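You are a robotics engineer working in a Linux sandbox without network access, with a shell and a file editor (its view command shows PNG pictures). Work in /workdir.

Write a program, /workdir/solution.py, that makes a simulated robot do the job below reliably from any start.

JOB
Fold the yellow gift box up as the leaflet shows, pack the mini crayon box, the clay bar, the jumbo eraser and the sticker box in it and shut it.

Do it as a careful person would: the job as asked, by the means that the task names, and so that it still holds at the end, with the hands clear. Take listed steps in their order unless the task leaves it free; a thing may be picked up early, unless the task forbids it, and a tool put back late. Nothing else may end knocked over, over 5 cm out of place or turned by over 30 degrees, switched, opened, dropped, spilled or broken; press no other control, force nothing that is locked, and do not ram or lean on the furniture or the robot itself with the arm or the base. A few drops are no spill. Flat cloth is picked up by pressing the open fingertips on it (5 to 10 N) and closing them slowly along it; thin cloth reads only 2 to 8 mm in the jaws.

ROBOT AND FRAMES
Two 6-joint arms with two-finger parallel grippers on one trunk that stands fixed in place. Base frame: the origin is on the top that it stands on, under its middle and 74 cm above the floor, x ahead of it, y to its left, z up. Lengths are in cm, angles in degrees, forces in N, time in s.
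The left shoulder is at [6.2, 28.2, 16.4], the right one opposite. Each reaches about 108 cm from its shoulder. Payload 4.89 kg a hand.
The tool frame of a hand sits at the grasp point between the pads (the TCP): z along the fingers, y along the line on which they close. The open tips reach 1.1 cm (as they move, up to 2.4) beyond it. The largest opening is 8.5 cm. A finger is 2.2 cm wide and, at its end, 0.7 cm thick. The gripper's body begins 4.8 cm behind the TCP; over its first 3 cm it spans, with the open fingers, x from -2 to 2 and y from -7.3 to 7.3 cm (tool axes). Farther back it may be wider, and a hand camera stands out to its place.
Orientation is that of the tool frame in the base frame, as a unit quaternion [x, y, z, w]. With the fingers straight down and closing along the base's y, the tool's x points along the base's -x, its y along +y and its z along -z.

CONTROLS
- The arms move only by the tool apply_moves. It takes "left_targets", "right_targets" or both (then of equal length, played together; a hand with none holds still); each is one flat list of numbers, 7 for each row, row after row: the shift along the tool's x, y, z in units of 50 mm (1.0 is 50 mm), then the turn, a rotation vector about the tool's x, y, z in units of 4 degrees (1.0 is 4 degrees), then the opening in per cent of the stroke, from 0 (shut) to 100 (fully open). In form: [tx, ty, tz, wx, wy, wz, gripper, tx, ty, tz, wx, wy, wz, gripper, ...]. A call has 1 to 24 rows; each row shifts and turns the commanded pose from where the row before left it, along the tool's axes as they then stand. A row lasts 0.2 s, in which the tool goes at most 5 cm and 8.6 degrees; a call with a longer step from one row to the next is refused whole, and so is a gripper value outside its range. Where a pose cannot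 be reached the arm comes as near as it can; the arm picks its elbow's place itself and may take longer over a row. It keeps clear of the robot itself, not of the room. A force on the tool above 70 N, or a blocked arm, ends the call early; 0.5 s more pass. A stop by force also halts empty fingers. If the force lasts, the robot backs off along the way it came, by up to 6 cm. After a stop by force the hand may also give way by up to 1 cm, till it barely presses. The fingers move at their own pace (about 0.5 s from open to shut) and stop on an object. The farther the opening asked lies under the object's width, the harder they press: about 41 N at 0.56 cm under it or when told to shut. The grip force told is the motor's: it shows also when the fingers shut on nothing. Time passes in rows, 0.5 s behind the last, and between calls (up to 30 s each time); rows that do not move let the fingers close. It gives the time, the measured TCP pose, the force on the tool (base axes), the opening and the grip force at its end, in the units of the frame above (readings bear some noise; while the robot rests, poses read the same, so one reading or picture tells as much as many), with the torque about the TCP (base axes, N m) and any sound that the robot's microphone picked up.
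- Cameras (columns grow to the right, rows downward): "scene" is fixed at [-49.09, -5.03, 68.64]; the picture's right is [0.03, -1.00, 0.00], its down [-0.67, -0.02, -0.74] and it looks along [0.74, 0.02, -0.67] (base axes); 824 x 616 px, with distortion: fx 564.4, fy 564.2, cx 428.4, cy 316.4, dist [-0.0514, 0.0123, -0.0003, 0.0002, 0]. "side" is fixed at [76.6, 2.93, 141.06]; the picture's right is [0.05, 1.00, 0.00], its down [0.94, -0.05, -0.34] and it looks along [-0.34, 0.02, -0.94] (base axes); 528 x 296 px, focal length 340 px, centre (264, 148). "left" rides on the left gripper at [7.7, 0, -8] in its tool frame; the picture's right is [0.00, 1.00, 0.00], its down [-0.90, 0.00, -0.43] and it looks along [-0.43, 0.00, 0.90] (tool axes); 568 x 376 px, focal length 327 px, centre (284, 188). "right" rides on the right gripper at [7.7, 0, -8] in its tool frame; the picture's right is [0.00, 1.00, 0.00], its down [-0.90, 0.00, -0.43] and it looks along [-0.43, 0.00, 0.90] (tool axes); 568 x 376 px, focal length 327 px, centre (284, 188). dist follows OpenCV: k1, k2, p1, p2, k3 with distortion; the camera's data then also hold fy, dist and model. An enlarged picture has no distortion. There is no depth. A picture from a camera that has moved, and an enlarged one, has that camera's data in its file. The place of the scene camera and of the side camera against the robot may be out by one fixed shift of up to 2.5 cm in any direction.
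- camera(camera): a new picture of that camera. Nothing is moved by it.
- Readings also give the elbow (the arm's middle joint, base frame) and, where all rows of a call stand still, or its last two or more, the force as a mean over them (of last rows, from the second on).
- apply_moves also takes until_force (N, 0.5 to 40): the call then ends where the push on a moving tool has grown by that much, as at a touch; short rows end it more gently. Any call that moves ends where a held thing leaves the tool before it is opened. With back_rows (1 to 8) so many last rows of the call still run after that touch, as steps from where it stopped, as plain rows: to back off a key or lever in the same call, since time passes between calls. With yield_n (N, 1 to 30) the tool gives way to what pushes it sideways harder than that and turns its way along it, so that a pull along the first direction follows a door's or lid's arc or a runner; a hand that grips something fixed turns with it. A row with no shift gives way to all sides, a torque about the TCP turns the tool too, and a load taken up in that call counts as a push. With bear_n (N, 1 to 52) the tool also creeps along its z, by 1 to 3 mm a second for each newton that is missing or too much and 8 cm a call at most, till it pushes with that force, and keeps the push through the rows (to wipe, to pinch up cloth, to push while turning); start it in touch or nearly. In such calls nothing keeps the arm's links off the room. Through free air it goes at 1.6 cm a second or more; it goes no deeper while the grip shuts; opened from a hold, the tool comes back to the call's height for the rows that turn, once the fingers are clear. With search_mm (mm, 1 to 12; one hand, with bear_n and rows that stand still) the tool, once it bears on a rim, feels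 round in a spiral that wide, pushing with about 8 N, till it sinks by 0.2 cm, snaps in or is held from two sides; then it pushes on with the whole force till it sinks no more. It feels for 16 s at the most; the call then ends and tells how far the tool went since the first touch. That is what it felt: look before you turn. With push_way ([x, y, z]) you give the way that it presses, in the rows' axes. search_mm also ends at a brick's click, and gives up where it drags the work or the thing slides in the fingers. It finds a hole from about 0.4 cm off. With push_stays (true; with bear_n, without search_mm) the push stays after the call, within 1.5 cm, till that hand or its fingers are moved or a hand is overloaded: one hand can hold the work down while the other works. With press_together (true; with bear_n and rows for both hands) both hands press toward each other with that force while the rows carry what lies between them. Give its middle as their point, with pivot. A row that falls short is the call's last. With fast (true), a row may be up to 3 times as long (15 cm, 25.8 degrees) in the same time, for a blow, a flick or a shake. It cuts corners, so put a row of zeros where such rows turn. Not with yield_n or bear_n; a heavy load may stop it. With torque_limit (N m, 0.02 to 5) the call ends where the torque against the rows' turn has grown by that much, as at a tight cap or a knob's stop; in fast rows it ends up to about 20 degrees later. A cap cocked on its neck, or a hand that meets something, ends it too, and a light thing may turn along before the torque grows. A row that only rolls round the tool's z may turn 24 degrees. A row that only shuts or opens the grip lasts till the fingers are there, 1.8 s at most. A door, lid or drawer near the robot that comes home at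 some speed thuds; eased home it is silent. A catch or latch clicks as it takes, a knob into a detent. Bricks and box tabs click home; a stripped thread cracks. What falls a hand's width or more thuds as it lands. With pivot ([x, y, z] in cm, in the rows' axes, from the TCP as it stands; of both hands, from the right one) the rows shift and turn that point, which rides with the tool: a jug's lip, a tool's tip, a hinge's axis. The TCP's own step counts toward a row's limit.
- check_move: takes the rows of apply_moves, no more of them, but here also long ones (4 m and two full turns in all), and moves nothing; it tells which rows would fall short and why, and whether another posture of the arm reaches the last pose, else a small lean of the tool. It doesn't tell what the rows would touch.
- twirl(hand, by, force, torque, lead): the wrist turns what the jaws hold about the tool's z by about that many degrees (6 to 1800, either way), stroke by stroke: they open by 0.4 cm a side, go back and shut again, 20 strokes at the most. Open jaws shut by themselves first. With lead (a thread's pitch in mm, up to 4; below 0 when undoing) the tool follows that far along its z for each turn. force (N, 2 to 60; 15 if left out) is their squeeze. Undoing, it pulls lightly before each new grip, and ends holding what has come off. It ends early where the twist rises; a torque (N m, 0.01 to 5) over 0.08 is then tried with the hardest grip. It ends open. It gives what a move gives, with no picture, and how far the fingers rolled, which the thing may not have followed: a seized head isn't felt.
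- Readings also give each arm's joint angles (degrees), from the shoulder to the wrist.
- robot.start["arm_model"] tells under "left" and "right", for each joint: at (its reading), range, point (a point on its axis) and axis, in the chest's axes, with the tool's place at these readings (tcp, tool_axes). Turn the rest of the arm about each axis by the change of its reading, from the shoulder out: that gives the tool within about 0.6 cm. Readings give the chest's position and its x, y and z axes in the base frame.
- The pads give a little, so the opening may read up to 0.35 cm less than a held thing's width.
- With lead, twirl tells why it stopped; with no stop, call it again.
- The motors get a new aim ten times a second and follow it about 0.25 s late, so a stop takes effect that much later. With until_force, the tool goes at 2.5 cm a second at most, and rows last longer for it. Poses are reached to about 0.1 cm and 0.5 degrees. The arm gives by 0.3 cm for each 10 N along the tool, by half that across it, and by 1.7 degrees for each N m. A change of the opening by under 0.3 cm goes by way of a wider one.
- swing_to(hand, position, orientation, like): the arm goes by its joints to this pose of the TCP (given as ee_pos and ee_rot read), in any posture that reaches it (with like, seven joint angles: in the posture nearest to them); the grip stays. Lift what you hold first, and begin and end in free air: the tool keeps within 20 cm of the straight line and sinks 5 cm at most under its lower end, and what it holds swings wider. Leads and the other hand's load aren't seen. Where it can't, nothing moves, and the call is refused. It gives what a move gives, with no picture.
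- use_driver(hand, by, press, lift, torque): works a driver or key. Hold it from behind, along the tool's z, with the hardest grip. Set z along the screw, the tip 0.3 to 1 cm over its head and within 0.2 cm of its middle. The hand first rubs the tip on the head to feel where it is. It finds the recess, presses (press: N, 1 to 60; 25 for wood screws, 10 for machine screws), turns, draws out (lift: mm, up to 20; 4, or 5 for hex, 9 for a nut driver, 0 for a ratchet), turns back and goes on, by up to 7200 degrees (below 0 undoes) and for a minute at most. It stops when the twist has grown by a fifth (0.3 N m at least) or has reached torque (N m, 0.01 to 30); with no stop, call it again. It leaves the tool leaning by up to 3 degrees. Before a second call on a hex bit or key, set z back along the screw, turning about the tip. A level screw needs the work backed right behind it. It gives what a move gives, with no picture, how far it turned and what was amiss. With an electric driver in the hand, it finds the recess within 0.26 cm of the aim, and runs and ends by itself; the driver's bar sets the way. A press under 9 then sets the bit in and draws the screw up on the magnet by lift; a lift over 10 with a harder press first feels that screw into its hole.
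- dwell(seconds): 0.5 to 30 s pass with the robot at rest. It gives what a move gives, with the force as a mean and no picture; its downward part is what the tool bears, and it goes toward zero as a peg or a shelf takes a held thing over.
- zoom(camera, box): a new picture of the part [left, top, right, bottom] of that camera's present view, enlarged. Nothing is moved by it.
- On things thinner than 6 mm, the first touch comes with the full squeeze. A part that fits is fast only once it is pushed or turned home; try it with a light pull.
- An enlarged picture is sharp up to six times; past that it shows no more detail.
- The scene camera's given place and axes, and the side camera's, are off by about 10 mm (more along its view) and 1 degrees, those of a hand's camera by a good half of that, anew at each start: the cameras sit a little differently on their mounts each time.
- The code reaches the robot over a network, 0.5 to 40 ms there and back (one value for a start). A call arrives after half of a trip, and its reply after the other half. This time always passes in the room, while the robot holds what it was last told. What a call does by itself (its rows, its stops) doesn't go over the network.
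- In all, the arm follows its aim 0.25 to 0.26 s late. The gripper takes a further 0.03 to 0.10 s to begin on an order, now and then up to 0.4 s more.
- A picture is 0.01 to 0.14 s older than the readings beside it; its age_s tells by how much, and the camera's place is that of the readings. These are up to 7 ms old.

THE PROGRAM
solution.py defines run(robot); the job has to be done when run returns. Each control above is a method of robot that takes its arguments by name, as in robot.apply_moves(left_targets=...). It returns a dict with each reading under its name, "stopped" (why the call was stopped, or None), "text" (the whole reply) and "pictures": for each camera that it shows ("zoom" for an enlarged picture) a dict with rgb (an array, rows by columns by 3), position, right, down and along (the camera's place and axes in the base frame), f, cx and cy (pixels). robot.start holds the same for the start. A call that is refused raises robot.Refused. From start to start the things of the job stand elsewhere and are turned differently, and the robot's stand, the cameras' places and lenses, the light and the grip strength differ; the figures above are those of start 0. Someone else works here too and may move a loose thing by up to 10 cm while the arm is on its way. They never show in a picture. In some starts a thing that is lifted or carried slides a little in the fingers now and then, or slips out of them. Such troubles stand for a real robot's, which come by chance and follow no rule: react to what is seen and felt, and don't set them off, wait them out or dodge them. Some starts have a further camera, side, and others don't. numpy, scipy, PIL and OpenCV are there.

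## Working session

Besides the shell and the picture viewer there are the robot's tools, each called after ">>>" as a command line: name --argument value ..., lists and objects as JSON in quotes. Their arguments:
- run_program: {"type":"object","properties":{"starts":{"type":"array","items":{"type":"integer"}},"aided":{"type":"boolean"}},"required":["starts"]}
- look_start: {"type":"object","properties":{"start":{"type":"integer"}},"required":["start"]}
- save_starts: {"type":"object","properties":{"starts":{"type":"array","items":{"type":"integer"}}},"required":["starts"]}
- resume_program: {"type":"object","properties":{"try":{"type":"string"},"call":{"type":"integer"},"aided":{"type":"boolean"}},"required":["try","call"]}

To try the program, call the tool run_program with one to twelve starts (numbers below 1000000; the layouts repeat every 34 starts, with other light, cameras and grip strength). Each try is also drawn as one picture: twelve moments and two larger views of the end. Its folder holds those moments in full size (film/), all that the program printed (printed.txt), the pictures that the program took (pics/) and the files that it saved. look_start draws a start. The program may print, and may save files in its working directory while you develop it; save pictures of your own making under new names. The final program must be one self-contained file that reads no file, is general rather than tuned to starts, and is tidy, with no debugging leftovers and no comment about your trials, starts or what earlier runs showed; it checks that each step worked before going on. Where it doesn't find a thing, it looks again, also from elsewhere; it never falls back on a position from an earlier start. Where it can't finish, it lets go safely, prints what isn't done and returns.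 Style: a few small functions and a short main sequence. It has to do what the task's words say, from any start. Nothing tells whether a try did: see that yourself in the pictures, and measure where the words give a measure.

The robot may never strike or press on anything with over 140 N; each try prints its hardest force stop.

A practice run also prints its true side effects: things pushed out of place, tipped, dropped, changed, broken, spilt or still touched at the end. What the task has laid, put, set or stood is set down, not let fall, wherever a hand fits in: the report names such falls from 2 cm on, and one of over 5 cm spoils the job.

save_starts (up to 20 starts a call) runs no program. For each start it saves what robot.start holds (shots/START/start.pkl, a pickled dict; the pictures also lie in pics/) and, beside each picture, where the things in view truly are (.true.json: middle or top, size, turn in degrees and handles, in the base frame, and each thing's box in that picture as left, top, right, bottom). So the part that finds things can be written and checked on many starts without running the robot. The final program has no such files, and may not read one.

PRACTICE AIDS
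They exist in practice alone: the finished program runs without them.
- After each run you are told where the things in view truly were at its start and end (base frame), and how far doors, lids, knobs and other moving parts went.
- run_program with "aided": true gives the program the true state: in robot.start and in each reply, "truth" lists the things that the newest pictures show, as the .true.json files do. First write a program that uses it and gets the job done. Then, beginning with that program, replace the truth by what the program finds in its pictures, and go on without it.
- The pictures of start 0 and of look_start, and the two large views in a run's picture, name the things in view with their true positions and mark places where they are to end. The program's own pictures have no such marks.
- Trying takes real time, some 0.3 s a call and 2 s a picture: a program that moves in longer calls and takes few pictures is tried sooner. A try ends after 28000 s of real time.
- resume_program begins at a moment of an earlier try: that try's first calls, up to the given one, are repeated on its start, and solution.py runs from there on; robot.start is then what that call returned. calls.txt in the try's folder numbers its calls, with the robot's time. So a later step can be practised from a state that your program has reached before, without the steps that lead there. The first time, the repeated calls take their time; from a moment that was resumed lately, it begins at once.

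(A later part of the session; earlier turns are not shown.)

>>> run_program --starts '[21,29,10,4,17,5,19,24,31,28,2,27]' --aided true

```text
start 21: the program ran to its end; ended at 933 s after 477 calls; force stops 0; side effects: none; picture: runs/070_start21/film.png
truly, at the start (base frame, cm): yellow gift box middle [18.2, 24.7, 0.2], turned 143.0 degrees; mini crayon box middle [35.0, -3.7, 1.3], turned -54.0 degrees; yellow gift box inside top [18.1, 24.6, 0.3], turned 143.0 degrees; clay bar middle [40.3, -11.0, 1.3], turned -54.0 degrees; jumbo eraser middle [28.8, -8.1, 1.2], turned -54.0 degrees; sticker box middle [34.0, -15.5, 1.3], turned -54.0 degrees; yellow gift box left front ear middle [32.9, 25.9, 0.2], turned to -0.0 degrees (shut 90.0, open 0.0); yellow gift box inner wall middle [27.2, 36.8, 0.2], turned to -0.0 degrees (shut 90.0, open 0.0)
truly, at the end (base frame, cm): yellow gift box middle [19.2, 11.5, 0.2], turned 63.0 degrees; mini crayon box middle [17.7, 15.0, 1.2], turned -117.0 degrees; yellow gift box inside top [19.1, 11.6, 0.3], turned 63.0 degrees; clay bar middle [18.9, 6.6, 1.2], turned -117.0 degrees; jumbo eraser middle [14.0, 8.9, 1.1], turned -117.0 degrees; sticker box middle [23.1, 12.9, 1.2], turned -118.0 degrees; yellow gift box right front ear middle [27.9, 13.5, 2.5], turned to 89.6 degrees (shut 90.0, open 0.0); yellow gift box right side middle [23.1, 19.2, 2.6], turned to 90.3 degrees (shut 90.0, open 0.0); yellow gift box right lid wing middle [22.6, 19.0, 3.1], turned to 90.3 degrees (shut 90.0, open 0.0); yellow gift box wall top middle [25.3, 8.4, 4.9], turned to 91.8 degrees (shut 90.0, open 0.0); yellow gift box front wall middle [25.6, 8.2, 2.6], turned to 89.4 degrees (shut 90.0, open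 0.0); yellow gift box lid flap middle [24.6, 8.7, 2.9], turned to 86.7 degrees (shut 90.0, open 0.0); yellow gift box inner wall middle [25.0, 8.5, 2.6], turned to 87.3 degrees (shut 90.0, open 0.0); yellow gift box lid middle [18.6, 11.8, 4.9], turned to 92.9 degrees (shut 90.0, open 0.0); yellow gift box right back ear middle [15.8, 19.9, 2.5], turned to 89.4 degrees (shut 90.0, open 0.0); blue goods tray middle [34.5, -9.7, 0.6], turned -55.0 degrees
truly, parts that move: yellow gift box left front ear turns from 90 (shut) to 0 (open) degrees: -0 at the start, -49 to 143.5 on the way, 89.6 at the end; yellow gift box inner wall turns from 90 (shut) to 0 (open) degrees: -0 at the start, -3.2 to 114.6 on the way, 87.3 at the end; yellow gift box wall top turns from 90 (shut) to 0 (open) degrees: -0 at the start, -0.1 to 97.6 on the way, 91.8 at the end; yellow gift box front wall turns from 90 (shut) to 0 (open) degrees: -0 at the start, -0.1 to 90.6 on the way, 89.4 at the end; yellow gift box left side turns from 90 (shut) to 0 (open) degrees: 0 at the start, 0 to 151.9 on the way, 89.8 at the end; yellow gift box left back ear turns from 90 (shut) to 0 (open) degrees: 0 at the start, -49 to 155.2 on the way, 89.4 at the end; yellow gift box right front ear turns from 90 (shut) to 0 (open) degrees: -0 at the start, -46.5 to 140.5 on the way, 89.6 at the end; yellow gift box back wall turns from 90 (shut) to 0 (open) degrees: -0 at the start, -1.7 to 87.4 on the way, 87.4 at the end
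The box is folded, packed and shut.

start 29: the program ran to its end; ended at 951 s after 494 calls; force stops 0; side effects: none; picture: runs/070_start29/film.png
truly, at the start (base frame, cm): yellow gift box middle [8.0, 16.6, 0.2], turned 76.0 degrees; mini crayon box middle [26.3, -1.8, 1.3], turned -39.0 degrees; yellow gift box inside top [7.8, 16.7, 0.3], turned 76.0 degrees; clay bar middle [33.3, -7.5, 1.3], turned -39.0 degrees; jumbo eraser middle [21.4, -7.7, 1.2], turned -39.0 degrees; sticker box middle [28.4, -13.4, 1.3], turned -39.0 degrees; blue goods tray middle [27.5, -7.5, 0.6], turned -39.0 degrees
truly, at the end (base frame, cm): yellow gift box middle [13.5, 14.7, 0.2], turned 62.0 degrees; mini crayon box middle [11.8, 18.4, 1.2], turned -118.0 degrees; yellow gift box inside top [13.3, 14.7, 0.3], turned 62.0 degrees; clay bar middle [13.1, 9.8, 1.2], turned -118.0 degrees; jumbo eraser middle [8.1, 12.3, 1.1], turned -118.0 degrees; sticker box middle [17.2, 16.1, 1.2], turned -118.0 degrees; yellow gift box right front ear middle [22.2, 16.5, 2.5], turned to 89.6 degrees (shut 90.0, open 0.0); yellow gift box right side middle [17.5, 22.3, 2.6], turned to 90.4 degrees (shut 90.0, open 0.0); yellow gift box right lid wing middle [16.9, 22.1, 3.1], turned to 91.4 degrees (shut 90.0, open 0.0); yellow gift box wall top middle [19.6, 11.5, 5.0], turned to 87.2 degrees (shut 90.0, open 0.0); yellow gift box front wall middle [19.9, 11.3, 2.6], turned to 89.4 degrees (shut 90.0, open 0.0); yellow gift box inner wall middle [19.2, 11.7, 2.6], turned to 91.9 degrees (shut 90.0, open 0.0); yellow gift box lid flap middle [18.8, 11.9, 2.9], turned to 86.7 degrees (shut 90.0, open 0.0); yellow gift box lid middle [12.9, 15.0, 4.9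], turned to 92.9 degrees (shut 90.0, open 0.0); yellow gift box right back ear middle [10.2, 23.1, 2.5], turned to 89.4 degrees (shut 90.0, open 0.0); yellow gift box left front ear middle [16.9, 6.4, 2.6], turned to 89.6 degrees (shut 90.0, open 0.0)
truly, parts that move: yellow gift box right front ear turns from 90 (shut) to 0 (open) degrees: -0 at the start, -60.2 to 143.2 on the way, 89.6 at the end; yellow gift box inner wall turns from 90 (shut) to 0 (open) degrees: 0 at the start, -3.3 to 111.4 on the way, 91.9 at the end; yellow gift box wall top turns from 90 (shut) to 0 (open) degrees: -0 at the start, -0 to 98 on the way, 87.2 at the end; yellow gift box front wall turns from 90 (shut) to 0 (open) degrees: -0 at the start, -0.1 to 90.6 on the way, 89.4 at the end; yellow gift box right side turns from 90 (shut) to 0 (open) degrees: 0 at the start, 0 to 155.1 on the way, 90.4 at the end; yellow gift box left front ear turns from 90 (shut) to 0 (open) degrees: -0 at the start, -46.8 to 140.7 on the way, 89.6 at the end; yellow gift box left side turns from 90 (shut) to 0 (open) degrees: 0 at the start, 0 to 151.3 on the way, 89.8 at the end; yellow gift box left back ear turns from 90 (shut) to 0 (open) degrees: 0 at the start, -46.8 to 153.2 on the way, 89.4 at the end
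Trouble: the right hand was stopped (stopped in row 3 (right hand): the held thing left the tool; the commanded pose is now the measured one).
The box is folded, packed and shut.

start 10: the program ran to its end; ended at 69 s after 66 calls; force stops 0; side effects: none; picture: runs/070_start10/film.png
truly, at the start (base frame, cm): yellow gift box middle [7.6, 17.4, 0.2], turned 174.0 degrees; mini crayon box middle [33.1, -0.1, 1.3], turned 116.0 degrees; yellow gift box inside top [7.6, 17.2, 0.3], turned 174.0 degrees; clay bar middle [29.1, 8.0, 1.3], turned 116.0 degrees; jumbo eraser middle [40.0, 3.3, 1.2], turned 116.0 degrees; sticker box middle [36.0, 11.4, 1.3], turned 116.0 degrees; blue goods tray middle [34.4, 5.6, 0.6], turned 116.0 degrees; yellow gift box left back ear middle [17.6, 6.7, 0.2], turned to 0.0 degrees (shut 90.0, open 0.0); yellow gift box left side middle [18.6, 16.2, 0.2], turned to 0.0 degrees (shut 90.0, open 0.0); yellow gift box left lid wing middle [15.6, -2.5, 0.2], turned to 0.0 degrees (shut 90.0, open 0.0); yellow gift box left front ear middle [19.6, 25.9, 0.2], turned to -0.0 degrees (shut 90.0, open 0.0)
truly, at the end (base frame, cm): yellow gift box middle [7.6, 17.4, 0.2], turned 174.0 degrees; mini crayon box middle [33.1, -0.1, 1.3], turned 116.0 degrees; yellow gift box inside top [7.6, 17.2, 0.3], turned 174.0 degrees; clay bar middle [29.1, 7.9, 1.3], turned 116.0 degrees; jumbo eraser middle [39.2, 6.2, 1.2], turned 125.0 degrees; sticker box middle [36.0, 11.4, 1.3], turned 116.0 degrees; yellow gift box left front ear middle [19.6, 25.9, 0.2], turned to -0.0 degrees (shut 90.0, open 0.0); blue goods tray middle [34.4, 5.6, 0.6], turned 116.0 degrees; yellow gift box left side middle [18.6,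 16.2, 0.2], turned to 0.0 degrees (shut 90.0, open 0.0); yellow gift box left back ear middle [17.6, 6.7, 0.2], turned to 0.0 degrees (shut 90.0, open 0.0); yellow gift box inner wall middle [9.1, 32.3, 0.2], turned to 0.0 degrees (shut 90.0, open 0.0); yellow gift box wall top middle [8.9, 29.6, 0.2], turned to -0.0 degrees (shut 90.0, open 0.0); yellow gift box front wall middle [8.6, 26.9, 0.2], turned to -0.0 degrees (shut 90.0, open 0.0)
truly, parts that move: yellow gift box left back ear turns from 90 (shut) to 0 (open) degrees: 0 at the start, 0 to 0 on the way, 0 at the end; yellow gift box left side turns from 90 (shut) to 0 (open) degrees: 0 at the start, 0 to 0 on the way, 0 at the end; yellow gift box left lid wing turns from 90 (shut) to 0 (open) degrees: 0 at the start, 0 to 0 on the way, 0 at the end; yellow gift box left front ear turns from 90 (shut) to 0 (open) degrees: -0 at the start, -0 to -0 on the way, -0 at the end; yellow gift box inner wall turns from 90 (shut) to 0 (open) degrees: 0 at the start, 0 to 0 on the way, 0 at the end; yellow gift box wall top turns from 90 (shut) to 0 (open) degrees: -0 at the start, -0 to -0 on the way, -0 at the end; yellow gift box front wall turns from 90 (shut) to 0 (open) degrees: -0 at the start, -0 to -0 on the way, -0 at the end; yellow gift box lid turns from 90 (shut) to 0 (open) degrees: 0 at the start, 0 to 0 on the way, 0 at the end
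Trouble: a finger lands on the tray.
Trouble: a finger lands on the tray.
Trouble: a finger lands on the tray.
Trouble: a finger lands on the tray.
Not done: slide the tray aside, lay out the flat box, raise the right side wall, raise the left side wall, fold in the front ears, raise the front wall, lock the inner wall, fold in the back ears, crease the back wall, fold the right flap of the lid, fold the left flap of the lid, fold the tuck, tip the box back, pack the mini crayon box, pack the clay bar, pack the jumbo eraser, pack the sticker box, shut the lid, push the box aside, slide the tray back.

start 4: the program ran to its end; ended at 933 s after 473 calls; force stops 0; side effects: none; picture: runs/070_start4/film.png
truly, at the start (base frame, cm): yellow gift box middle [12.1, 16.3, 0.2], turned 169.0 degrees; mini crayon box middle [25.4, -14.0, 1.3], turned 62.0 degrees; yellow gift box inside top [12.1, 16.2, 0.3], turned 169.0 degrees; clay bar middle [29.7, -6.1, 1.3], turned 62.0 degrees; jumbo eraser middle [32.2, -17.7, 1.2], turned 62.0 degrees; sticker box middle [36.5, -9.8, 1.3], turned 62.0 degrees; blue goods tray middle [30.8, -11.8, 0.6], turned 62.0 degrees
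truly, at the end (base frame, cm): yellow gift box middle [19.9, 11.4, 0.2], turned 63.0 degrees; mini crayon box middle [18.5, 14.9, 1.2], turned -117.0 degrees; yellow gift box inside top [19.7, 11.5, 0.3], turned 63.0 degrees; clay bar middle [19.5, 6.5, 1.2], turned -118.0 degrees; jumbo eraser middle [14.5, 9.0, 1.1], turned -117.0 degrees; sticker box middle [23.7, 12.9, 1.2], turned -117.0 degrees; yellow gift box right front ear middle [28.6, 13.4, 2.5], turned to 89.6 degrees (shut 90.0, open 0.0); yellow gift box right side middle [23.8, 19.1, 2.6], turned to 90.2 degrees (shut 90.0, open 0.0); yellow gift box right lid wing middle [23.2, 18.9, 3.1], turned to 90.1 degrees (shut 90.0, open 0.0); yellow gift box wall top middle [25.9, 8.3, 5.0], turned to 89.1 degrees (shut 90.0, open 0.0); yellow gift box front wall middle [26.2, 8.1, 2.6], turned to 89.4 degrees (shut 90.0, open 0.0); yellow gift box lid flap middle [25.2, 8.7, 2.9], turned to 86.6 degrees (shut 90.0, open 0.0); yellow gift box inner wall middle [25.6, 8.5, 2.6], turned to 90.1 degrees (shut 90.0, open 0.0); yellow gift box lid middle [19.2, 11.8, 4.9], turned to 93.0 degrees (shut 90.0, open 0.0); yellow gift box right back ear middle [16.5, 19.8, 2.5], turned to 89.4 degrees (shut 90.0, open 0.0); blue goods tray middle [30.8, -11.7, 0.6], turned 62.0 degrees
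truly, parts that move: yellow gift box left front ear turns from 90 (shut) to 0 (open) degrees: -0 at the start, -54.1 to 139.4 on the way, 89.6 at the end; yellow gift box left side turns from 90 (shut) to 0 (open) degrees: 0 at the start, 0 to 153.3 on the way, 89.6 at the end; yellow gift box inner wall turns from 90 (shut) to 0 (open) degrees: 0 at the start, -2.4 to 116.4 on the way, 90.1 at the end; yellow gift box wall top turns from 90 (shut) to 0 (open) degrees: -0 at the start, -0.7 to 97.4 on the way, 89.1 at the end; yellow gift box front wall turns from 90 (shut) to 0 (open) degrees: -0 at the start, -2.6 to 90.5 on the way, 89.4 at the end; yellow gift box left back ear turns from 90 (shut) to 0 (open) degrees: 0 at the start, -54.1 to 155 on the way, 89.4 at the end; yellow gift box left lid wing turns from 90 (shut) to 0 (open) degrees: 0 at the start, 0 to 156.7 on the way, 91.2 at the end; yellow gift box lid flap turns from 90 (shut) to 0 (open) degrees: 0 at the start, 0 to 101.4 on the way, 86.6 at the end
The box is folded, packed and shut.

start 17: the program ran to its end; ended at 943 s after 477 calls; force stops 0; side effects: none; picture: runs/070_start17/film.png
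truly, at the start (base frame, cm): yellow gift box middle [8.2, 17.5, 0.2], turned 173.0 degrees; mini crayon box middle [40.3, -7.2, 1.3], turned 131.0 degrees; yellow gift box inside top [8.2, 17.3, 0.3], turned 173.0 degrees; clay bar middle [34.4, -0.4, 1.3], turned 131.0 degrees; jumbo eraser middle [46.1, -2.2, 1.2], turned 131.0 degrees; sticker box middle [40.2, 4.6, 1.3], turned 131.0 degrees; blue goods tray middle [40.2, -1.4, 0.6], turned 131.0 degrees
truly, at the end (base frame, cm): yellow gift box middle [17.8, 12.8, 0.2], turned 62.0 degrees; mini crayon box middle [16.3, 16.4, 1.2], turned 62.0 degrees; yellow gift box inside top [17.6, 12.9, 0.3], turned 62.0 degrees; clay bar middle [17.6, 7.7, 1.2], turned 62.0 degrees; jumbo eraser middle [12.5, 10.6, 1.1], turned 61.0 degrees; sticker box middle [21.8, 13.9, 1.2], turned 62.0 degrees; yellow gift box right side middle [21.9, 20.5, 2.6], turned to 90.1 degrees (shut 90.0, open 0.0); yellow gift box right lid wing middle [21.3, 20.3, 3.1], turned to 90.3 degrees (shut 90.0, open 0.0); yellow gift box wall top middle [23.8, 9.6, 5.0], turned to 90.9 degrees (shut 90.0, open 0.0); yellow gift box front wall middle [24.1, 9.4, 2.6], turned to 89.4 degrees (shut 90.0, open 0.0); yellow gift box lid flap middle [23.1, 10.0, 3.0], turned to 86.9 degrees (shut 90.0, open 0.0); yellow gift box inner wall middle [23.5, 9.8, 2.6], turned to 88.3 degrees (shut 90.0, open 0.0); yellow gift box lid middle [17.1, 13.2, 5.0], turned to 92.6 degrees (shut 90.0, open 0.0); yellow gift box right back ear middle [14.6, 21.3, 2.5], turned to 89.4 degrees (shut 90.0, open 0.0); blue goods tray middle [40.3, -1.7, 0.6], turned 131.0 degrees; yellow gift box left front ear middle [21.1, 4.5, 2.6], turned to 89.6 degrees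 (shut 90.0, open 0.0)
truly, parts that move: yellow gift box left front ear turns from 90 (shut) to 0 (open) degrees: -0 at the start, -50.2 to 142.9 on the way, 89.6 at the end; yellow gift box left side turns from 90 (shut) to 0 (open) degrees: 0 at the start, 0 to 152.2 on the way, 89.6 at the end; yellow gift box inner wall turns from 90 (shut) to 0 (open) degrees: 0 at the start, -4.1 to 108.1 on the way, 88.3 at the end; yellow gift box wall top turns from 90 (shut) to 0 (open) degrees: -0 at the start, -0.8 to 97.8 on the way, 90.9 at the end; yellow gift box front wall turns from 90 (shut) to 0 (open) degrees: -0 at the start, -2.7 to 90.6 on the way, 89.4 at the end; yellow gift box left back ear turns from 90 (shut) to 0 (open) degrees: 0 at the start, -50.1 to 158.2 on the way, 89.4 at the end; yellow gift box left lid wing turns from 90 (shut) to 0 (open) degrees: 0 at the start, 0 to 158.4 on the way, 92.6 at the end; yellow gift box lid turns from 90 (shut) to 0 (open) degrees: 0 at the start, -0.2 to 92.6 on the way, 92.6 at the end
The box is folded, packed and shut.

start 5: the program ran to its end; ended at 884 s after 445 calls; force stops 0; side effects: none; picture: runs/070_start5/film.png
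truly, at the start (base frame, cm): yellow gift box middle [13.1, 13.1, 0.2], turned 115.0 degrees; mini crayon box middle [34.2, -0.5, 1.3], turned 4.0 degrees; yellow gift box inside top [12.9, 13.0, 0.3], turned 115.0 degrees; clay bar middle [43.2, 0.2, 1.3], turned 4.0 degrees; jumbo eraser middle [34.8, -8.2, 1.2], turned 4.0 degrees; sticker box middle [43.8, -7.5, 1.3], turned 4.0 degrees; yellow gift box inner wall middle [26.7, 19.4, 0.2], turned to 0.0 degrees (shut 90.0, open 0.0); yellow gift box wall top middle [24.3, 18.3, 0.2], turned to -0.0 degrees (shut 90.0, open 0.0); blue goods tray middle [39.0, -3.8, 0.6], turned 4.0 degrees; yellow gift box left front ear middle [26.6, 7.1, 0.2], turned to -0.0 degrees (shut 90.0, open 0.0); yellow gift box front wall middle [21.8, 17.1, 0.2], turned to -0.0 degrees (shut 90.0, open 0.0); yellow gift box right front ear middle [17.3, 27.2, 0.2], turned to -0.0 degrees (shut 90.0, open 0.0)
truly, at the end (base frame, cm): yellow gift box middle [17.8, 12.5, 0.2], turned 62.0 degrees; mini crayon box middle [16.4, 16.1, 1.2], turned -118.0 degrees; yellow gift box inside top [17.7, 12.5, 0.3], turned 62.0 degrees; clay bar middle [17.7, 7.5, 1.2], turned -118.0 degrees; jumbo eraser middle [12.5, 10.0, 1.1], turned -118.0 degrees; sticker box middle [21.9, 13.5, 1.2], turned -118.0 degrees; yellow gift box right front ear middle [26.6, 14.3, 2.5], turned to 89.6 degrees (shut 90.0, open 0.0); yellow gift box right side middle [21.9, 20.1, 2.6], turned to 90.2 degrees (shut 90.0, open 0.0); yellow gift box right lid wing middle [21.3, 19.9, 3.1], turned to 90.4 degrees (shut 90.0, open 0.0); yellow gift box wall top middle [23.9, 9.2, 5.0], turned to 89.4 degrees (shut 90.0, open 0.0); yellow gift box front wall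 middle [24.2, 9.1, 2.6], turned to 89.4 degrees (shut 90.0, open 0.0); yellow gift box lid flap middle [23.2, 9.6, 2.8], turned to 86.4 degrees (shut 90.0, open 0.0); yellow gift box inner wall middle [23.6, 9.4, 2.6], turned to 89.8 degrees (shut 90.0, open 0.0); yellow gift box lid middle [17.2, 12.8, 4.9], turned to 93.2 degrees (shut 90.0, open 0.0); yellow gift box right back ear middle [14.6, 20.9, 2.5], turned to 89.4 degrees (shut 90.0, open 0.0); yellow gift box left front ear middle [21.2, 4.2, 2.6], turned to 89.6 degrees (shut 90.0, open 0.0)
truly, parts that move: yellow gift box inner wall turns from 90 (shut) to 0 (open) degrees: 0 at the start, -3.2 to 112.9 on the way, 89.8 at the end; yellow gift box wall top turns from 90 (shut) to 0 (open) degrees: -0 at the start, -0 to 97.3 on the way, 89.4 at the end; yellow gift box left front ear turns from 90 (shut) to 0 (open) degrees: -0 at the start, -47.3 to 142.4 on the way, 89.6 at the end; yellow gift box front wall turns from 90 (shut) to 0 (open) degrees: -0 at the start, -0.1 to 90.5 on the way, 89.4 at the end; yellow gift box right front ear turns from 90 (shut) to 0 (open) degrees: -0 at the start, -52.7 to 138.9 on the way, 89.6 at the end; yellow gift box right side turns from 90 (shut) to 0 (open) degrees: 0 at the start, 0 to 152.9 on the way, 90.2 at the end; yellow gift box left side turns from 90 (shut) to 0 (open) degrees: 0 at the start, 0 to 151.4 on the way, 89.3 at the end; yellow gift box left back ear turns from 90 (shut) to 0 (open) degrees: 0 at the start, -47.2 to 159.2 on the way, 89.4 at the end
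The box is folded, packed and shut.

start 19: the program ran to its end; ended at 873 s after 442 calls; force stops 0; side effects: none; picture: runs/070_start19/film.png
truly, at the start (base frame, cm): yellow gift box middle [21.2, 7.2, 0.2], turned 100.0 degrees; mini crayon box middle [57.4, -4.0, 1.3], turned -68.0 degrees; yellow gift box inside top [21.0, 7.1, 0.3], turned 100.0 degrees; clay bar middle [60.8, -12.3, 1.3], turned -68.0 degrees; jumbo eraser middle [50.2, -6.9, 1.2], turned -68.0 degrees; sticker box middle [53.7, -15.2, 1.3], turned -68.0 degrees; blue goods tray middle [55.6, -9.5, 0.6], turned -68.0 degrees; yellow gift box inner wall middle [35.9, 9.9, 0.2], turned to 0.0 degrees (shut 90.0, open 0.0); yellow gift box wall top middle [33.3, 9.4, 0.2], turned to -0.0 degrees (shut 90.0, open 0.0); yellow gift box right front ear middle [28.8, 19.8, 0.2], turned to -0.0 degrees (shut 90.0, open 0.0); yellow gift box front wall middle [30.6, 8.9, 0.2], turned to -0.0 degrees (shut 90.0, open 0.0)
truly, at the end (base frame, cm): yellow gift box middle [25.1, 7.4, 0.2], turned 69.0 degrees; mini crayon box middle [22.9, 10.9, 1.2], turned -111.0 degrees; yellow gift box inside top [24.9, 7.4, 0.3], turned 69.0 degrees; clay bar middle [25.3, 2.4, 1.2], turned -111.0 degrees; jumbo eraser middle [20.1, 4.3, 1.1], turned -111.0 degrees; sticker box middle [28.8, 9.3, 1.2], turned -112.0 degrees; yellow gift box right side middle [28.1, 15.5, 2.6], turned to 90.2 degrees (shut 90.0, open 0.0); yellow gift box right lid wing middle [27.6, 15.2, 3.1], turned to 89.6 degrees (shut 90.0, open 0.0); yellow gift box right front ear middle [33.5, 10.3, 2.5], turned to 89.6 degrees (shut 90.0, open 0.0); yellow gift box wall top middle [31.5, 4.9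, 5.0], turned to 81.4 degrees (shut 90.0, open 0.0); yellow gift box right back ear middle [20.8, 15.3, 2.5], turned to 89.4 degrees (shut 90.0, open 0.0); yellow gift box lid flap middle [30.7, 5.2, 2.9], turned to 86.8 degrees (shut 90.0, open 0.0); yellow gift box inner wall middle [31.1, 5.1, 2.7], turned to 97.7 degrees (shut 90.0, open 0.0); yellow gift box front wall middle [31.8, 4.8, 2.6], turned to 89.5 degrees (shut 90.0, open 0.0); yellow gift box lid middle [24.4, 7.6, 4.9], turned to 92.8 degrees (shut 90.0, open 0.0); yellow gift box back wall middle [18.3, 9.9, 2.6], turned to 87.4 degrees (shut 90.0, open 0.0)
truly, parts that move: yellow gift box inner wall turns from 90 (shut) to 0 (open) degrees: 0 at the start, 0 to 124.8 on the way, 97.7 at the end; yellow gift box wall top turns from 90 (shut) to 0 (open) degrees: -0 at the start, -0 to 81.8 on the way, 81.4 at the end; yellow gift box right front ear turns from 90 (shut) to 0 (open) degrees: -0 at the start, -36 to 143.1 on the way, 89.6 at the end; yellow gift box front wall turns from 90 (shut) to 0 (open) degrees: -0 at the start, -0.1 to 90.6 on the way, 89.5 at the end; yellow gift box right side turns from 90 (shut) to 0 (open) degrees: 0 at the start, 0 to 148.6 on the way, 90.2 at the end; yellow gift box left front ear turns from 90 (shut) to 0 (open) degrees: -0 at the start, -59.8 to 142.1 on the way, 89.6 at the end; yellow gift box right back ear turns from 90 (shut) to 0 (open) degrees: 0 at the start, -35.9 to 156 on the way, 89.4 at the end; yellow gift box left side turns from 90 (shut) to 0 (open) degrees: 0 at the start, 0 to 155 on the way, 89.2 at the end
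The box is folded, packed and shut.

start 24: the program ran to its end; ended at 964 s after 481 calls; force stops 0; side effects: none; picture: runs/070_start24/film.png
truly, at the start (base frame, cm): yellow gift box middle [2.2, 22.9, 0.2], turned 140.0 degrees; mini crayon box middle [25.7, -3.9, 1.3], turned 80.0 degrees; yellow gift box inside top [2.1, 22.8, 0.3], turned 140.0 degrees; clay bar middle [27.3, 5.0, 1.3], turned 80.0 degrees; jumbo eraser middle [33.3, -5.1, 1.2], turned 80.0 degrees; sticker box middle [34.9, 3.7, 1.3], turned 80.0 degrees; blue goods tray middle [30.1, 0.0, 0.6], turned 80.0 degrees; yellow gift box left front ear middle [16.9, 23.4, 0.2], turned to -0.0 degrees (shut 90.0, open 0.0); yellow gift box left side middle [10.7, 15.9, 0.2], turned to 0.0 degrees (shut 90.0, open 0.0); yellow gift box left back ear middle [4.6, 8.6, 0.2], turned to 0.0 degrees (shut 90.0, open 0.0)
truly, at the end (base frame, cm): yellow gift box middle [9.1, 16.8, 0.2], turned 63.0 degrees; mini crayon box middle [7.6, 20.4, 1.2], turned -117.0 degrees; yellow gift box inside top [8.9, 16.9, 0.3], turned 63.0 degrees; jumbo eraser middle [3.8, 14.2, 1.1], turned -117.0 degrees; sticker box middle [13.1, 18.1, 1.2], turned -117.0 degrees; yellow gift box right side middle [13.0, 24.5, 2.6], turned to 90.1 degrees (shut 90.0, open 0.0); yellow gift box wall top middle [15.2, 13.7, 5.0], turned to 90.0 degrees (shut 90.0, open 0.0); yellow gift box right lid wing middle [12.5, 24.3, 3.2], turned to 90.3 degrees (shut 90.0, open 0.0); yellow gift box front wall middle [15.5, 13.6, 2.6], turned to 89.4 degrees (shut 90.0, open 0.0); yellow gift box inner wall middle [14.9, 13.9, 2.6], turned to 89.1 degrees (shut 90.0, open 0.0); yellow gift box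 lid flap middle [14.5, 14.1, 3.0], turned to 87.0 degrees (shut 90.0, open 0.0); blue goods tray middle [30.2, -0.1, 0.6], turned 81.0 degrees; yellow gift box lid middle [8.5, 17.2, 5.0], turned to 92.5 degrees (shut 90.0, open 0.0); yellow gift box left front ear middle [12.6, 8.6, 2.6], turned to 89.6 degrees (shut 90.0, open 0.0); yellow gift box right back ear middle [5.7, 25.2, 2.5], turned to 89.4 degrees (shut 90.0, open 0.0)
truly, parts that move: yellow gift box left front ear turns from 90 (shut) to 0 (open) degrees: -0 at the start, -53.9 to 138.2 on the way, 89.6 at the end; yellow gift box left side turns from 90 (shut) to 0 (open) degrees: 0 at the start, 0 to 153.3 on the way, 89.7 at the end; yellow gift box left back ear turns from 90 (shut) to 0 (open) degrees: 0 at the start, -53.9 to 155.4 on the way, 89.4 at the end; yellow gift box inner wall turns from 90 (shut) to 0 (open) degrees: 0 at the start, -3.8 to 111.3 on the way, 89.1 at the end; yellow gift box wall top turns from 90 (shut) to 0 (open) degrees: -0 at the start, -0 to 97.5 on the way, 90 at the end; yellow gift box front wall turns from 90 (shut) to 0 (open) degrees: -0 at the start, -0.1 to 90.6 on the way, 89.4 at the end; yellow gift box left lid wing turns from 90 (shut) to 0 (open) degrees: 0 at the start, 0 to 158.2 on the way, 92.2 at the end; yellow gift box back wall turns from 90 (shut) to 0 (open) degrees: -0 at the start, -1.6 to 87.3 on the way, 87.3 at the end
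The box is folded, packed and shut.

start 31: the program ran to its end; ended at 935 s after 475 calls; force stops 0; side effects: none; picture: runs/070_start31/film.png
truly, at the start (base frame, cm): yellow gift box middle [2.8, 22.7, 0.2], turned 156.0 degrees; mini crayon box middle [34.1, -4.2, 1.3], turned -81.0 degrees; yellow gift box inside top [2.8, 22.5, 0.3], turned 156.0 degrees; clay bar middle [35.5, -13.1, 1.3], turned -81.0 degrees; jumbo eraser middle [26.5, -5.4, 1.2], turned -81.0 degrees; sticker box middle [27.9, -14.3, 1.3], turned -81.0 degrees; blue goods tray middle [31.2, -9.2, 0.6], turned -81.0 degrees; yellow gift box left front ear middle [16.9, 27.0, 0.2], turned to -0.0 degrees (shut 90.0, open 0.0)
truly, at the end (base frame, cm): yellow gift box middle [17.8, 12.7, 0.2], turned 62.0 degrees; mini crayon box middle [16.4, 16.5, 1.2], turned -119.0 degrees; yellow gift box inside top [17.7, 12.8, 0.3], turned 62.0 degrees; clay bar middle [17.5, 7.9, 1.2], turned -118.0 degrees; jumbo eraser middle [12.5, 10.5, 1.1], turned -118.0 degrees; sticker box middle [21.9, 14.0, 1.2], turned -119.0 degrees; yellow gift box right front ear middle [26.5, 14.6, 2.6], turned to 89.6 degrees (shut 90.0, open 0.0); yellow gift box right side middle [21.9, 20.4, 2.6], turned to 90.0 degrees (shut 90.0, open 0.0); yellow gift box right lid wing middle [21.3, 20.2, 3.1], turned to 90.7 degrees (shut 90.0, open 0.0); yellow gift box wall top middle [23.9, 9.5, 4.9], turned to 92.0 degrees (shut 90.0, open 0.0); yellow gift box front wall middle [24.2, 9.4, 2.6], turned to 89.4 degrees (shut 90.0, open 0.0); yellow gift box lid flap middle [23.1, 9.9, 2.9], turned to 86.7 degrees (shut 90.0, open 0.0); yellow gift box inner wall middle [23.5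, 9.7, 2.6], turned to 87.2 degrees (shut 90.0, open 0.0); yellow gift box lid middle [17.2, 13.1, 4.9], turned to 92.8 degrees (shut 90.0, open 0.0); yellow gift box right back ear middle [14.5, 21.2, 2.5], turned to 89.4 degrees (shut 90.0, open 0.0); blue goods tray middle [31.1, -9.4, 0.6], turned -82.0 degrees
truly, parts that move: yellow gift box left front ear turns from 90 (shut) to 0 (open) degrees: -0 at the start, -50.2 to 142.9 on the way, 89.6 at the end; yellow gift box left side turns from 90 (shut) to 0 (open) degrees: 0 at the start, 0 to 152.2 on the way, 89.7 at the end; yellow gift box inner wall turns from 90 (shut) to 0 (open) degrees: 0 at the start, -4.3 to 114.8 on the way, 87.2 at the end; yellow gift box wall top turns from 90 (shut) to 0 (open) degrees: -0 at the start, -0.2 to 98 on the way, 92 at the end; yellow gift box front wall turns from 90 (shut) to 0 (open) degrees: -0 at the start, -0.8 to 90.5 on the way, 89.4 at the end; yellow gift box left lid wing turns from 90 (shut) to 0 (open) degrees: 0 at the start, 0 to 156 on the way, 90.8 at the end; yellow gift box left back ear turns from 90 (shut) to 0 (open) degrees: 0 at the start, -50.1 to 154.8 on the way, 89.4 at the end; yellow gift box lid flap turns from 90 (shut) to 0 (open) degrees: 0 at the start, 0 to 100.2 on the way, 86.7 at the end
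The box is folded, packed and shut.

start 28: the program ran to its end; ended at 931 s after 474 calls; force stops 0; side effects: none; picture: runs/070_start28/film.png
truly, at the start (base frame, cm): yellow gift box middle [13.5, 19.2, 0.2], turned 143.0 degrees; mini crayon box middle [45.1, -0.7, 1.3], turned -98.0 degrees; yellow gift box inside top [13.4, 19.1, 0.3], turned 143.0 degrees; clay bar middle [43.9, -9.6, 1.3], turned -98.0 degrees; jumbo eraser middle [37.5, 0.3, 1.2], turned -98.0 degrees; sticker box middle [36.3, -8.6, 1.3], turned -98.0 degrees; blue goods tray middle [40.9, -4.7, 0.6], turned -98.0 degrees; yellow gift box left side middle [22.4, 12.6, 0.2], turned to 0.0 degrees (shut 90.0, open 0.0); yellow gift box left back ear middle [16.7, 5.0, 0.2], turned to 0.0 degrees (shut 90.0, open 0.0); yellow gift box left front ear middle [28.2, 20.4, 0.2], turned to -0.0 degrees (shut 90.0, open 0.0); yellow gift box left lid wing middle [10.2, -1.9, 0.2], turned to 0.0 degrees (shut 90.0, open 0.0)
truly, at the end (base frame, cm): yellow gift box middle [17.1, 9.1, 0.2], turned 88.0 degrees; mini crayon box middle [14.2, 11.7, 1.2], turned 89.0 degrees; yellow gift box inside top [17.0, 9.1, 0.3], turned 88.0 degrees; yellow gift box right front ear middle [24.1, 14.6, 2.5], turned to 89.6 degrees (shut 90.0, open 0.0); yellow gift box wall top middle [24.0, 8.9, 4.9], turned to 94.8 degrees (shut 90.0, open 0.0); yellow gift box front wall middle [24.3, 8.9, 2.6], turned to 89.4 degrees (shut 90.0, open 0.0); yellow gift box right side middle [17.4, 17.7, 2.6], turned to 90.2 degrees (shut 90.0, open 0.0); yellow gift box inner wall middle [23.6, 8.9, 2.5], turned to 84.3 degrees (shut 90.0, open 0.0); yellow gift box left front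 ear middle [23.8, 3.2, 2.6], turned to 89.6 degrees (shut 90.0, open 0.0); yellow gift box right lid wing middle [8.4, 17.4, 10.7], turned to 93.7 degrees (shut 90.0, open 0.0); blue goods tray middle [40.9, -4.5, 0.6], turned -98.0 degrees; yellow gift box right back ear middle [10.4, 15.2, 2.5], turned to 89.1 degrees (shut 90.0, open 0.0); yellow gift box lid flap middle [7.6, 9.3, 18.1], turned to 57.3 degrees (shut 90.0, open 0.0); yellow gift box lid middle [6.4, 9.4, 10.3], turned to 40.3 degrees (shut 90.0, open 0.0); yellow gift box left side middle [16.9, 0.4, 2.6], turned to 89.8 degrees (shut 90.0, open 0.0)
truly, parts that move: yellow gift box left side turns from 90 (shut) to 0 (open) degrees: 0 at the start, 0 to 158.1 on the way, 89.8 at the end; yellow gift box left back ear turns from 90 (shut) to 0 (open) degrees: 0 at the start, -69.7 to 156.2 on the way, 89.1 at the end; yellow gift box left front ear turns from 90 (shut) to 0 (open) degrees: -0 at the start, -69.7 to 143 on the way, 89.6 at the end; yellow gift box left lid wing turns from 90 (shut) to 0 (open) degrees: 0 at the start, 0 to 154.7 on the way, 90.3 at the end; yellow gift box inner wall turns from 90 (shut) to 0 (open) degrees: -0 at the start, -2.7 to 108.9 on the way, 84.3 at the end; yellow gift box wall top turns from 90 (shut) to 0 (open) degrees: -0 at the start, -0.1 to 97.5 on the way, 94.8 at the end; yellow gift box front wall turns from 90 (shut) to 0 (open) degrees: -0 at the start, -0.3 to 90.6 on the way, 89.4 at the end; yellow gift box right front ear turns from 90 (shut) to 0 (open) degrees: -0 at the start, -57.9 to 139.9 on the way, 89.6 at the end
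The box is folded, packed and shut.

start 2: the program ran to its end; ended at 918 s after 459 calls; force stops 0; side effects: none; picture: runs/070_start2/film.png
truly, at the start (base frame, cm): yellow gift box middle [15.7, 20.4, 0.2], turned 168.0 degrees; mini crayon box middle [39.6, -6.3, 1.3], turned 81.0 degrees; yellow gift box inside top [15.7, 20.2, 0.3], turned 168.0 degrees; clay bar middle [41.0, 2.6, 1.3], turned 81.0 degrees; jumbo eraser middle [47.2, -7.5, 1.2], turned 81.0 degrees; sticker box middle [48.6, 1.4, 1.3], turned 81.0 degrees; yellow gift box left front ear middle [28.5, 27.7, 0.2], turned to -0.0 degrees (shut 90.0, open 0.0); blue goods tray middle [44.0, -2.4, 0.6], turned 81.0 degrees
truly, at the end (base frame, cm): yellow gift box middle [19.6, 11.4, 0.2], turned 63.0 degrees; mini crayon box middle [17.9, 15.1, 1.2], turned -118.0 degrees; yellow gift box inside top [19.4, 11.5, 0.3], turned 63.0 degrees; clay bar middle [19.3, 6.6, 1.2], turned -118.0 degrees; jumbo eraser middle [14.1, 8.9, 1.1], turned -118.0 degrees; sticker box middle [23.4, 12.8, 1.2], turned -118.0 degrees; yellow gift box right side middle [23.5, 19.1, 2.6], turned to 90.2 degrees (shut 90.0, open 0.0); yellow gift box right lid wing middle [22.9, 18.9, 3.1], turned to 91.6 degrees (shut 90.0, open 0.0); yellow gift box wall top middle [25.6, 8.3, 5.0], turned to 88.6 degrees (shut 90.0, open 0.0); yellow gift box front wall middle [25.9, 8.1, 2.6], turned to 89.4 degrees (shut 90.0, open 0.0); yellow gift box lid flap middle [24.9, 8.7, 2.9], turned to 86.5 degrees (shut 90.0, open 0.0); yellow gift box inner wall middle [25.3, 8.4, 2.6], turned to 90.5 degrees (shut 90.0, open 0.0); yellow gift box right back ear middle [16.2, 19.9, 2.5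], turned to 89.4 degrees (shut 90.0, open 0.0); yellow gift box lid middle [18.9, 11.8, 4.9], turned to 93.1 degrees (shut 90.0, open 0.0); blue goods tray middle [44.0, -2.4, 0.6], turned 81.0 degrees; yellow gift box left front ear middle [23.0, 3.2, 2.6], turned to 89.6 degrees (shut 90.0, open 0.0)
truly, parts that move: yellow gift box left front ear turns from 90 (shut) to 0 (open) degrees: -0 at the start, -38.9 to 142.2 on the way, 89.6 at the end; yellow gift box left side turns from 90 (shut) to 0 (open) degrees: 0 at the start, 0 to 149.3 on the way, 89.7 at the end; yellow gift box inner wall turns from 90 (shut) to 0 (open) degrees: 0 at the start, -1.8 to 115.1 on the way, 90.5 at the end; yellow gift box wall top turns from 90 (shut) to 0 (open) degrees: -0 at the start, -0.9 to 98.2 on the way, 88.6 at the end; yellow gift box front wall turns from 90 (shut) to 0 (open) degrees: -0 at the start, -0.2 to 90.6 on the way, 89.4 at the end; yellow gift box left back ear turns from 90 (shut) to 0 (open) degrees: 0 at the start, -38.8 to 155.7 on the way, 89.4 at the end; yellow gift box back wall turns from 90 (shut) to 0 (open) degrees: -0 at the start, -0.9 to 87.4 on the way, 87.4 at the end; yellow gift box left lid wing turns from 90 (shut) to 0 (open) degrees: 0 at the start, 0 to 156.2 on the way, 90.8 at the end
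The box is folded, packed and shut.

start 27: the program ran to its end; ended at 874 s after 444 calls; force stops 0; side effects: none; picture: runs/070_start27/film.png
truly, at the start (base frame, cm): yellow gift box middle [18.7, 21.8, 0.2], turned 118.0 degrees; mini crayon box middle [39.8, -6.6, 1.3], turned 51.0 degrees; yellow gift box inside top [18.5, 21.7, 0.3], turned 118.0 degrees; clay bar middle [45.5, 0.4, 1.3], turned 51.0 degrees; jumbo eraser middle [45.8, -11.4, 1.2], turned 51.0 degrees; sticker box middle [51.5, -4.4, 1.3], turned 51.0 degrees; blue goods tray middle [45.5, -5.4, 0.6], turned 51.0 degrees
truly, at the end (base frame, cm): yellow gift box middle [24.1, 9.2, 0.2], turned 62.0 degrees; mini crayon box middle [22.6, 12.8, 1.2], turned -118.0 degrees; yellow gift box inside top [24.0, 9.2, 0.3], turned 62.0 degrees; clay bar middle [23.8, 4.2, 1.2], turned -118.0 degrees; jumbo eraser middle [18.8, 6.6, 1.1], turned -117.0 degrees; sticker box middle [28.2, 10.2, 1.2], turned -118.0 degrees; yellow gift box right side middle [28.2, 16.8, 2.6], turned to 90.5 degrees (shut 90.0, open 0.0); yellow gift box right lid wing middle [27.6, 16.6, 3.0], turned to 91.1 degrees (shut 90.0, open 0.0); yellow gift box right front ear middle [32.8, 11.0, 2.5], turned to 89.6 degrees (shut 90.0, open 0.0); yellow gift box wall top middle [30.2, 6.0, 5.0], turned to 85.1 degrees (shut 90.0, open 0.0); yellow gift box right back ear middle [20.9, 17.6, 2.5], turned to 89.4 degrees (shut 90.0, open 0.0); yellow gift box lid middle [23.5, 9.5, 4.8], turned to 93.5 degrees (shut 90.0, open 0.0); yellow gift box lid flap middle [29.4, 6.3, 2.8], turned to 86.2 degrees (shut 90.0, open 0.0); yellow gift box inner wall middle [29.8, 6.1, 2.6], turned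 to 94.1 degrees (shut 90.0, open 0.0); yellow gift box front wall middle [30.5, 5.8, 2.6], turned to 89.4 degrees (shut 90.0, open 0.0); yellow gift box back wall middle [17.7, 12.6, 2.6], turned to 87.4 degrees (shut 90.0, open 0.0)
truly, parts that move: yellow gift box inner wall turns from 90 (shut) to 0 (open) degrees: -0 at the start, -0.9 to 114.4 on the way, 94.1 at the end; yellow gift box wall top turns from 90 (shut) to 0 (open) degrees: -0 at the start, -0 to 97.3 on the way, 85.1 at the end; yellow gift box front wall turns from 90 (shut) to 0 (open) degrees: -0 at the start, -0.1 to 90.5 on the way, 89.4 at the end; yellow gift box left front ear turns from 90 (shut) to 0 (open) degrees: -0 at the start, -49.8 to 140.7 on the way, 89.6 at the end; yellow gift box right front ear turns from 90 (shut) to 0 (open) degrees: -0 at the start, -40.8 to 139.7 on the way, 89.6 at the end; yellow gift box left side turns from 90 (shut) to 0 (open) degrees: 0 at the start, 0 to 152.1 on the way, 89.5 at the end; yellow gift box right side turns from 90 (shut) to 0 (open) degrees: 0 at the start, 0 to 149.7 on the way, 90.5 at the end; yellow gift box back wall turns from 90 (shut) to 0 (open) degrees: -0 at the start, -1.4 to 87.5 on the way, 87.4 at the end
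The box is folded, packed and shut.
```

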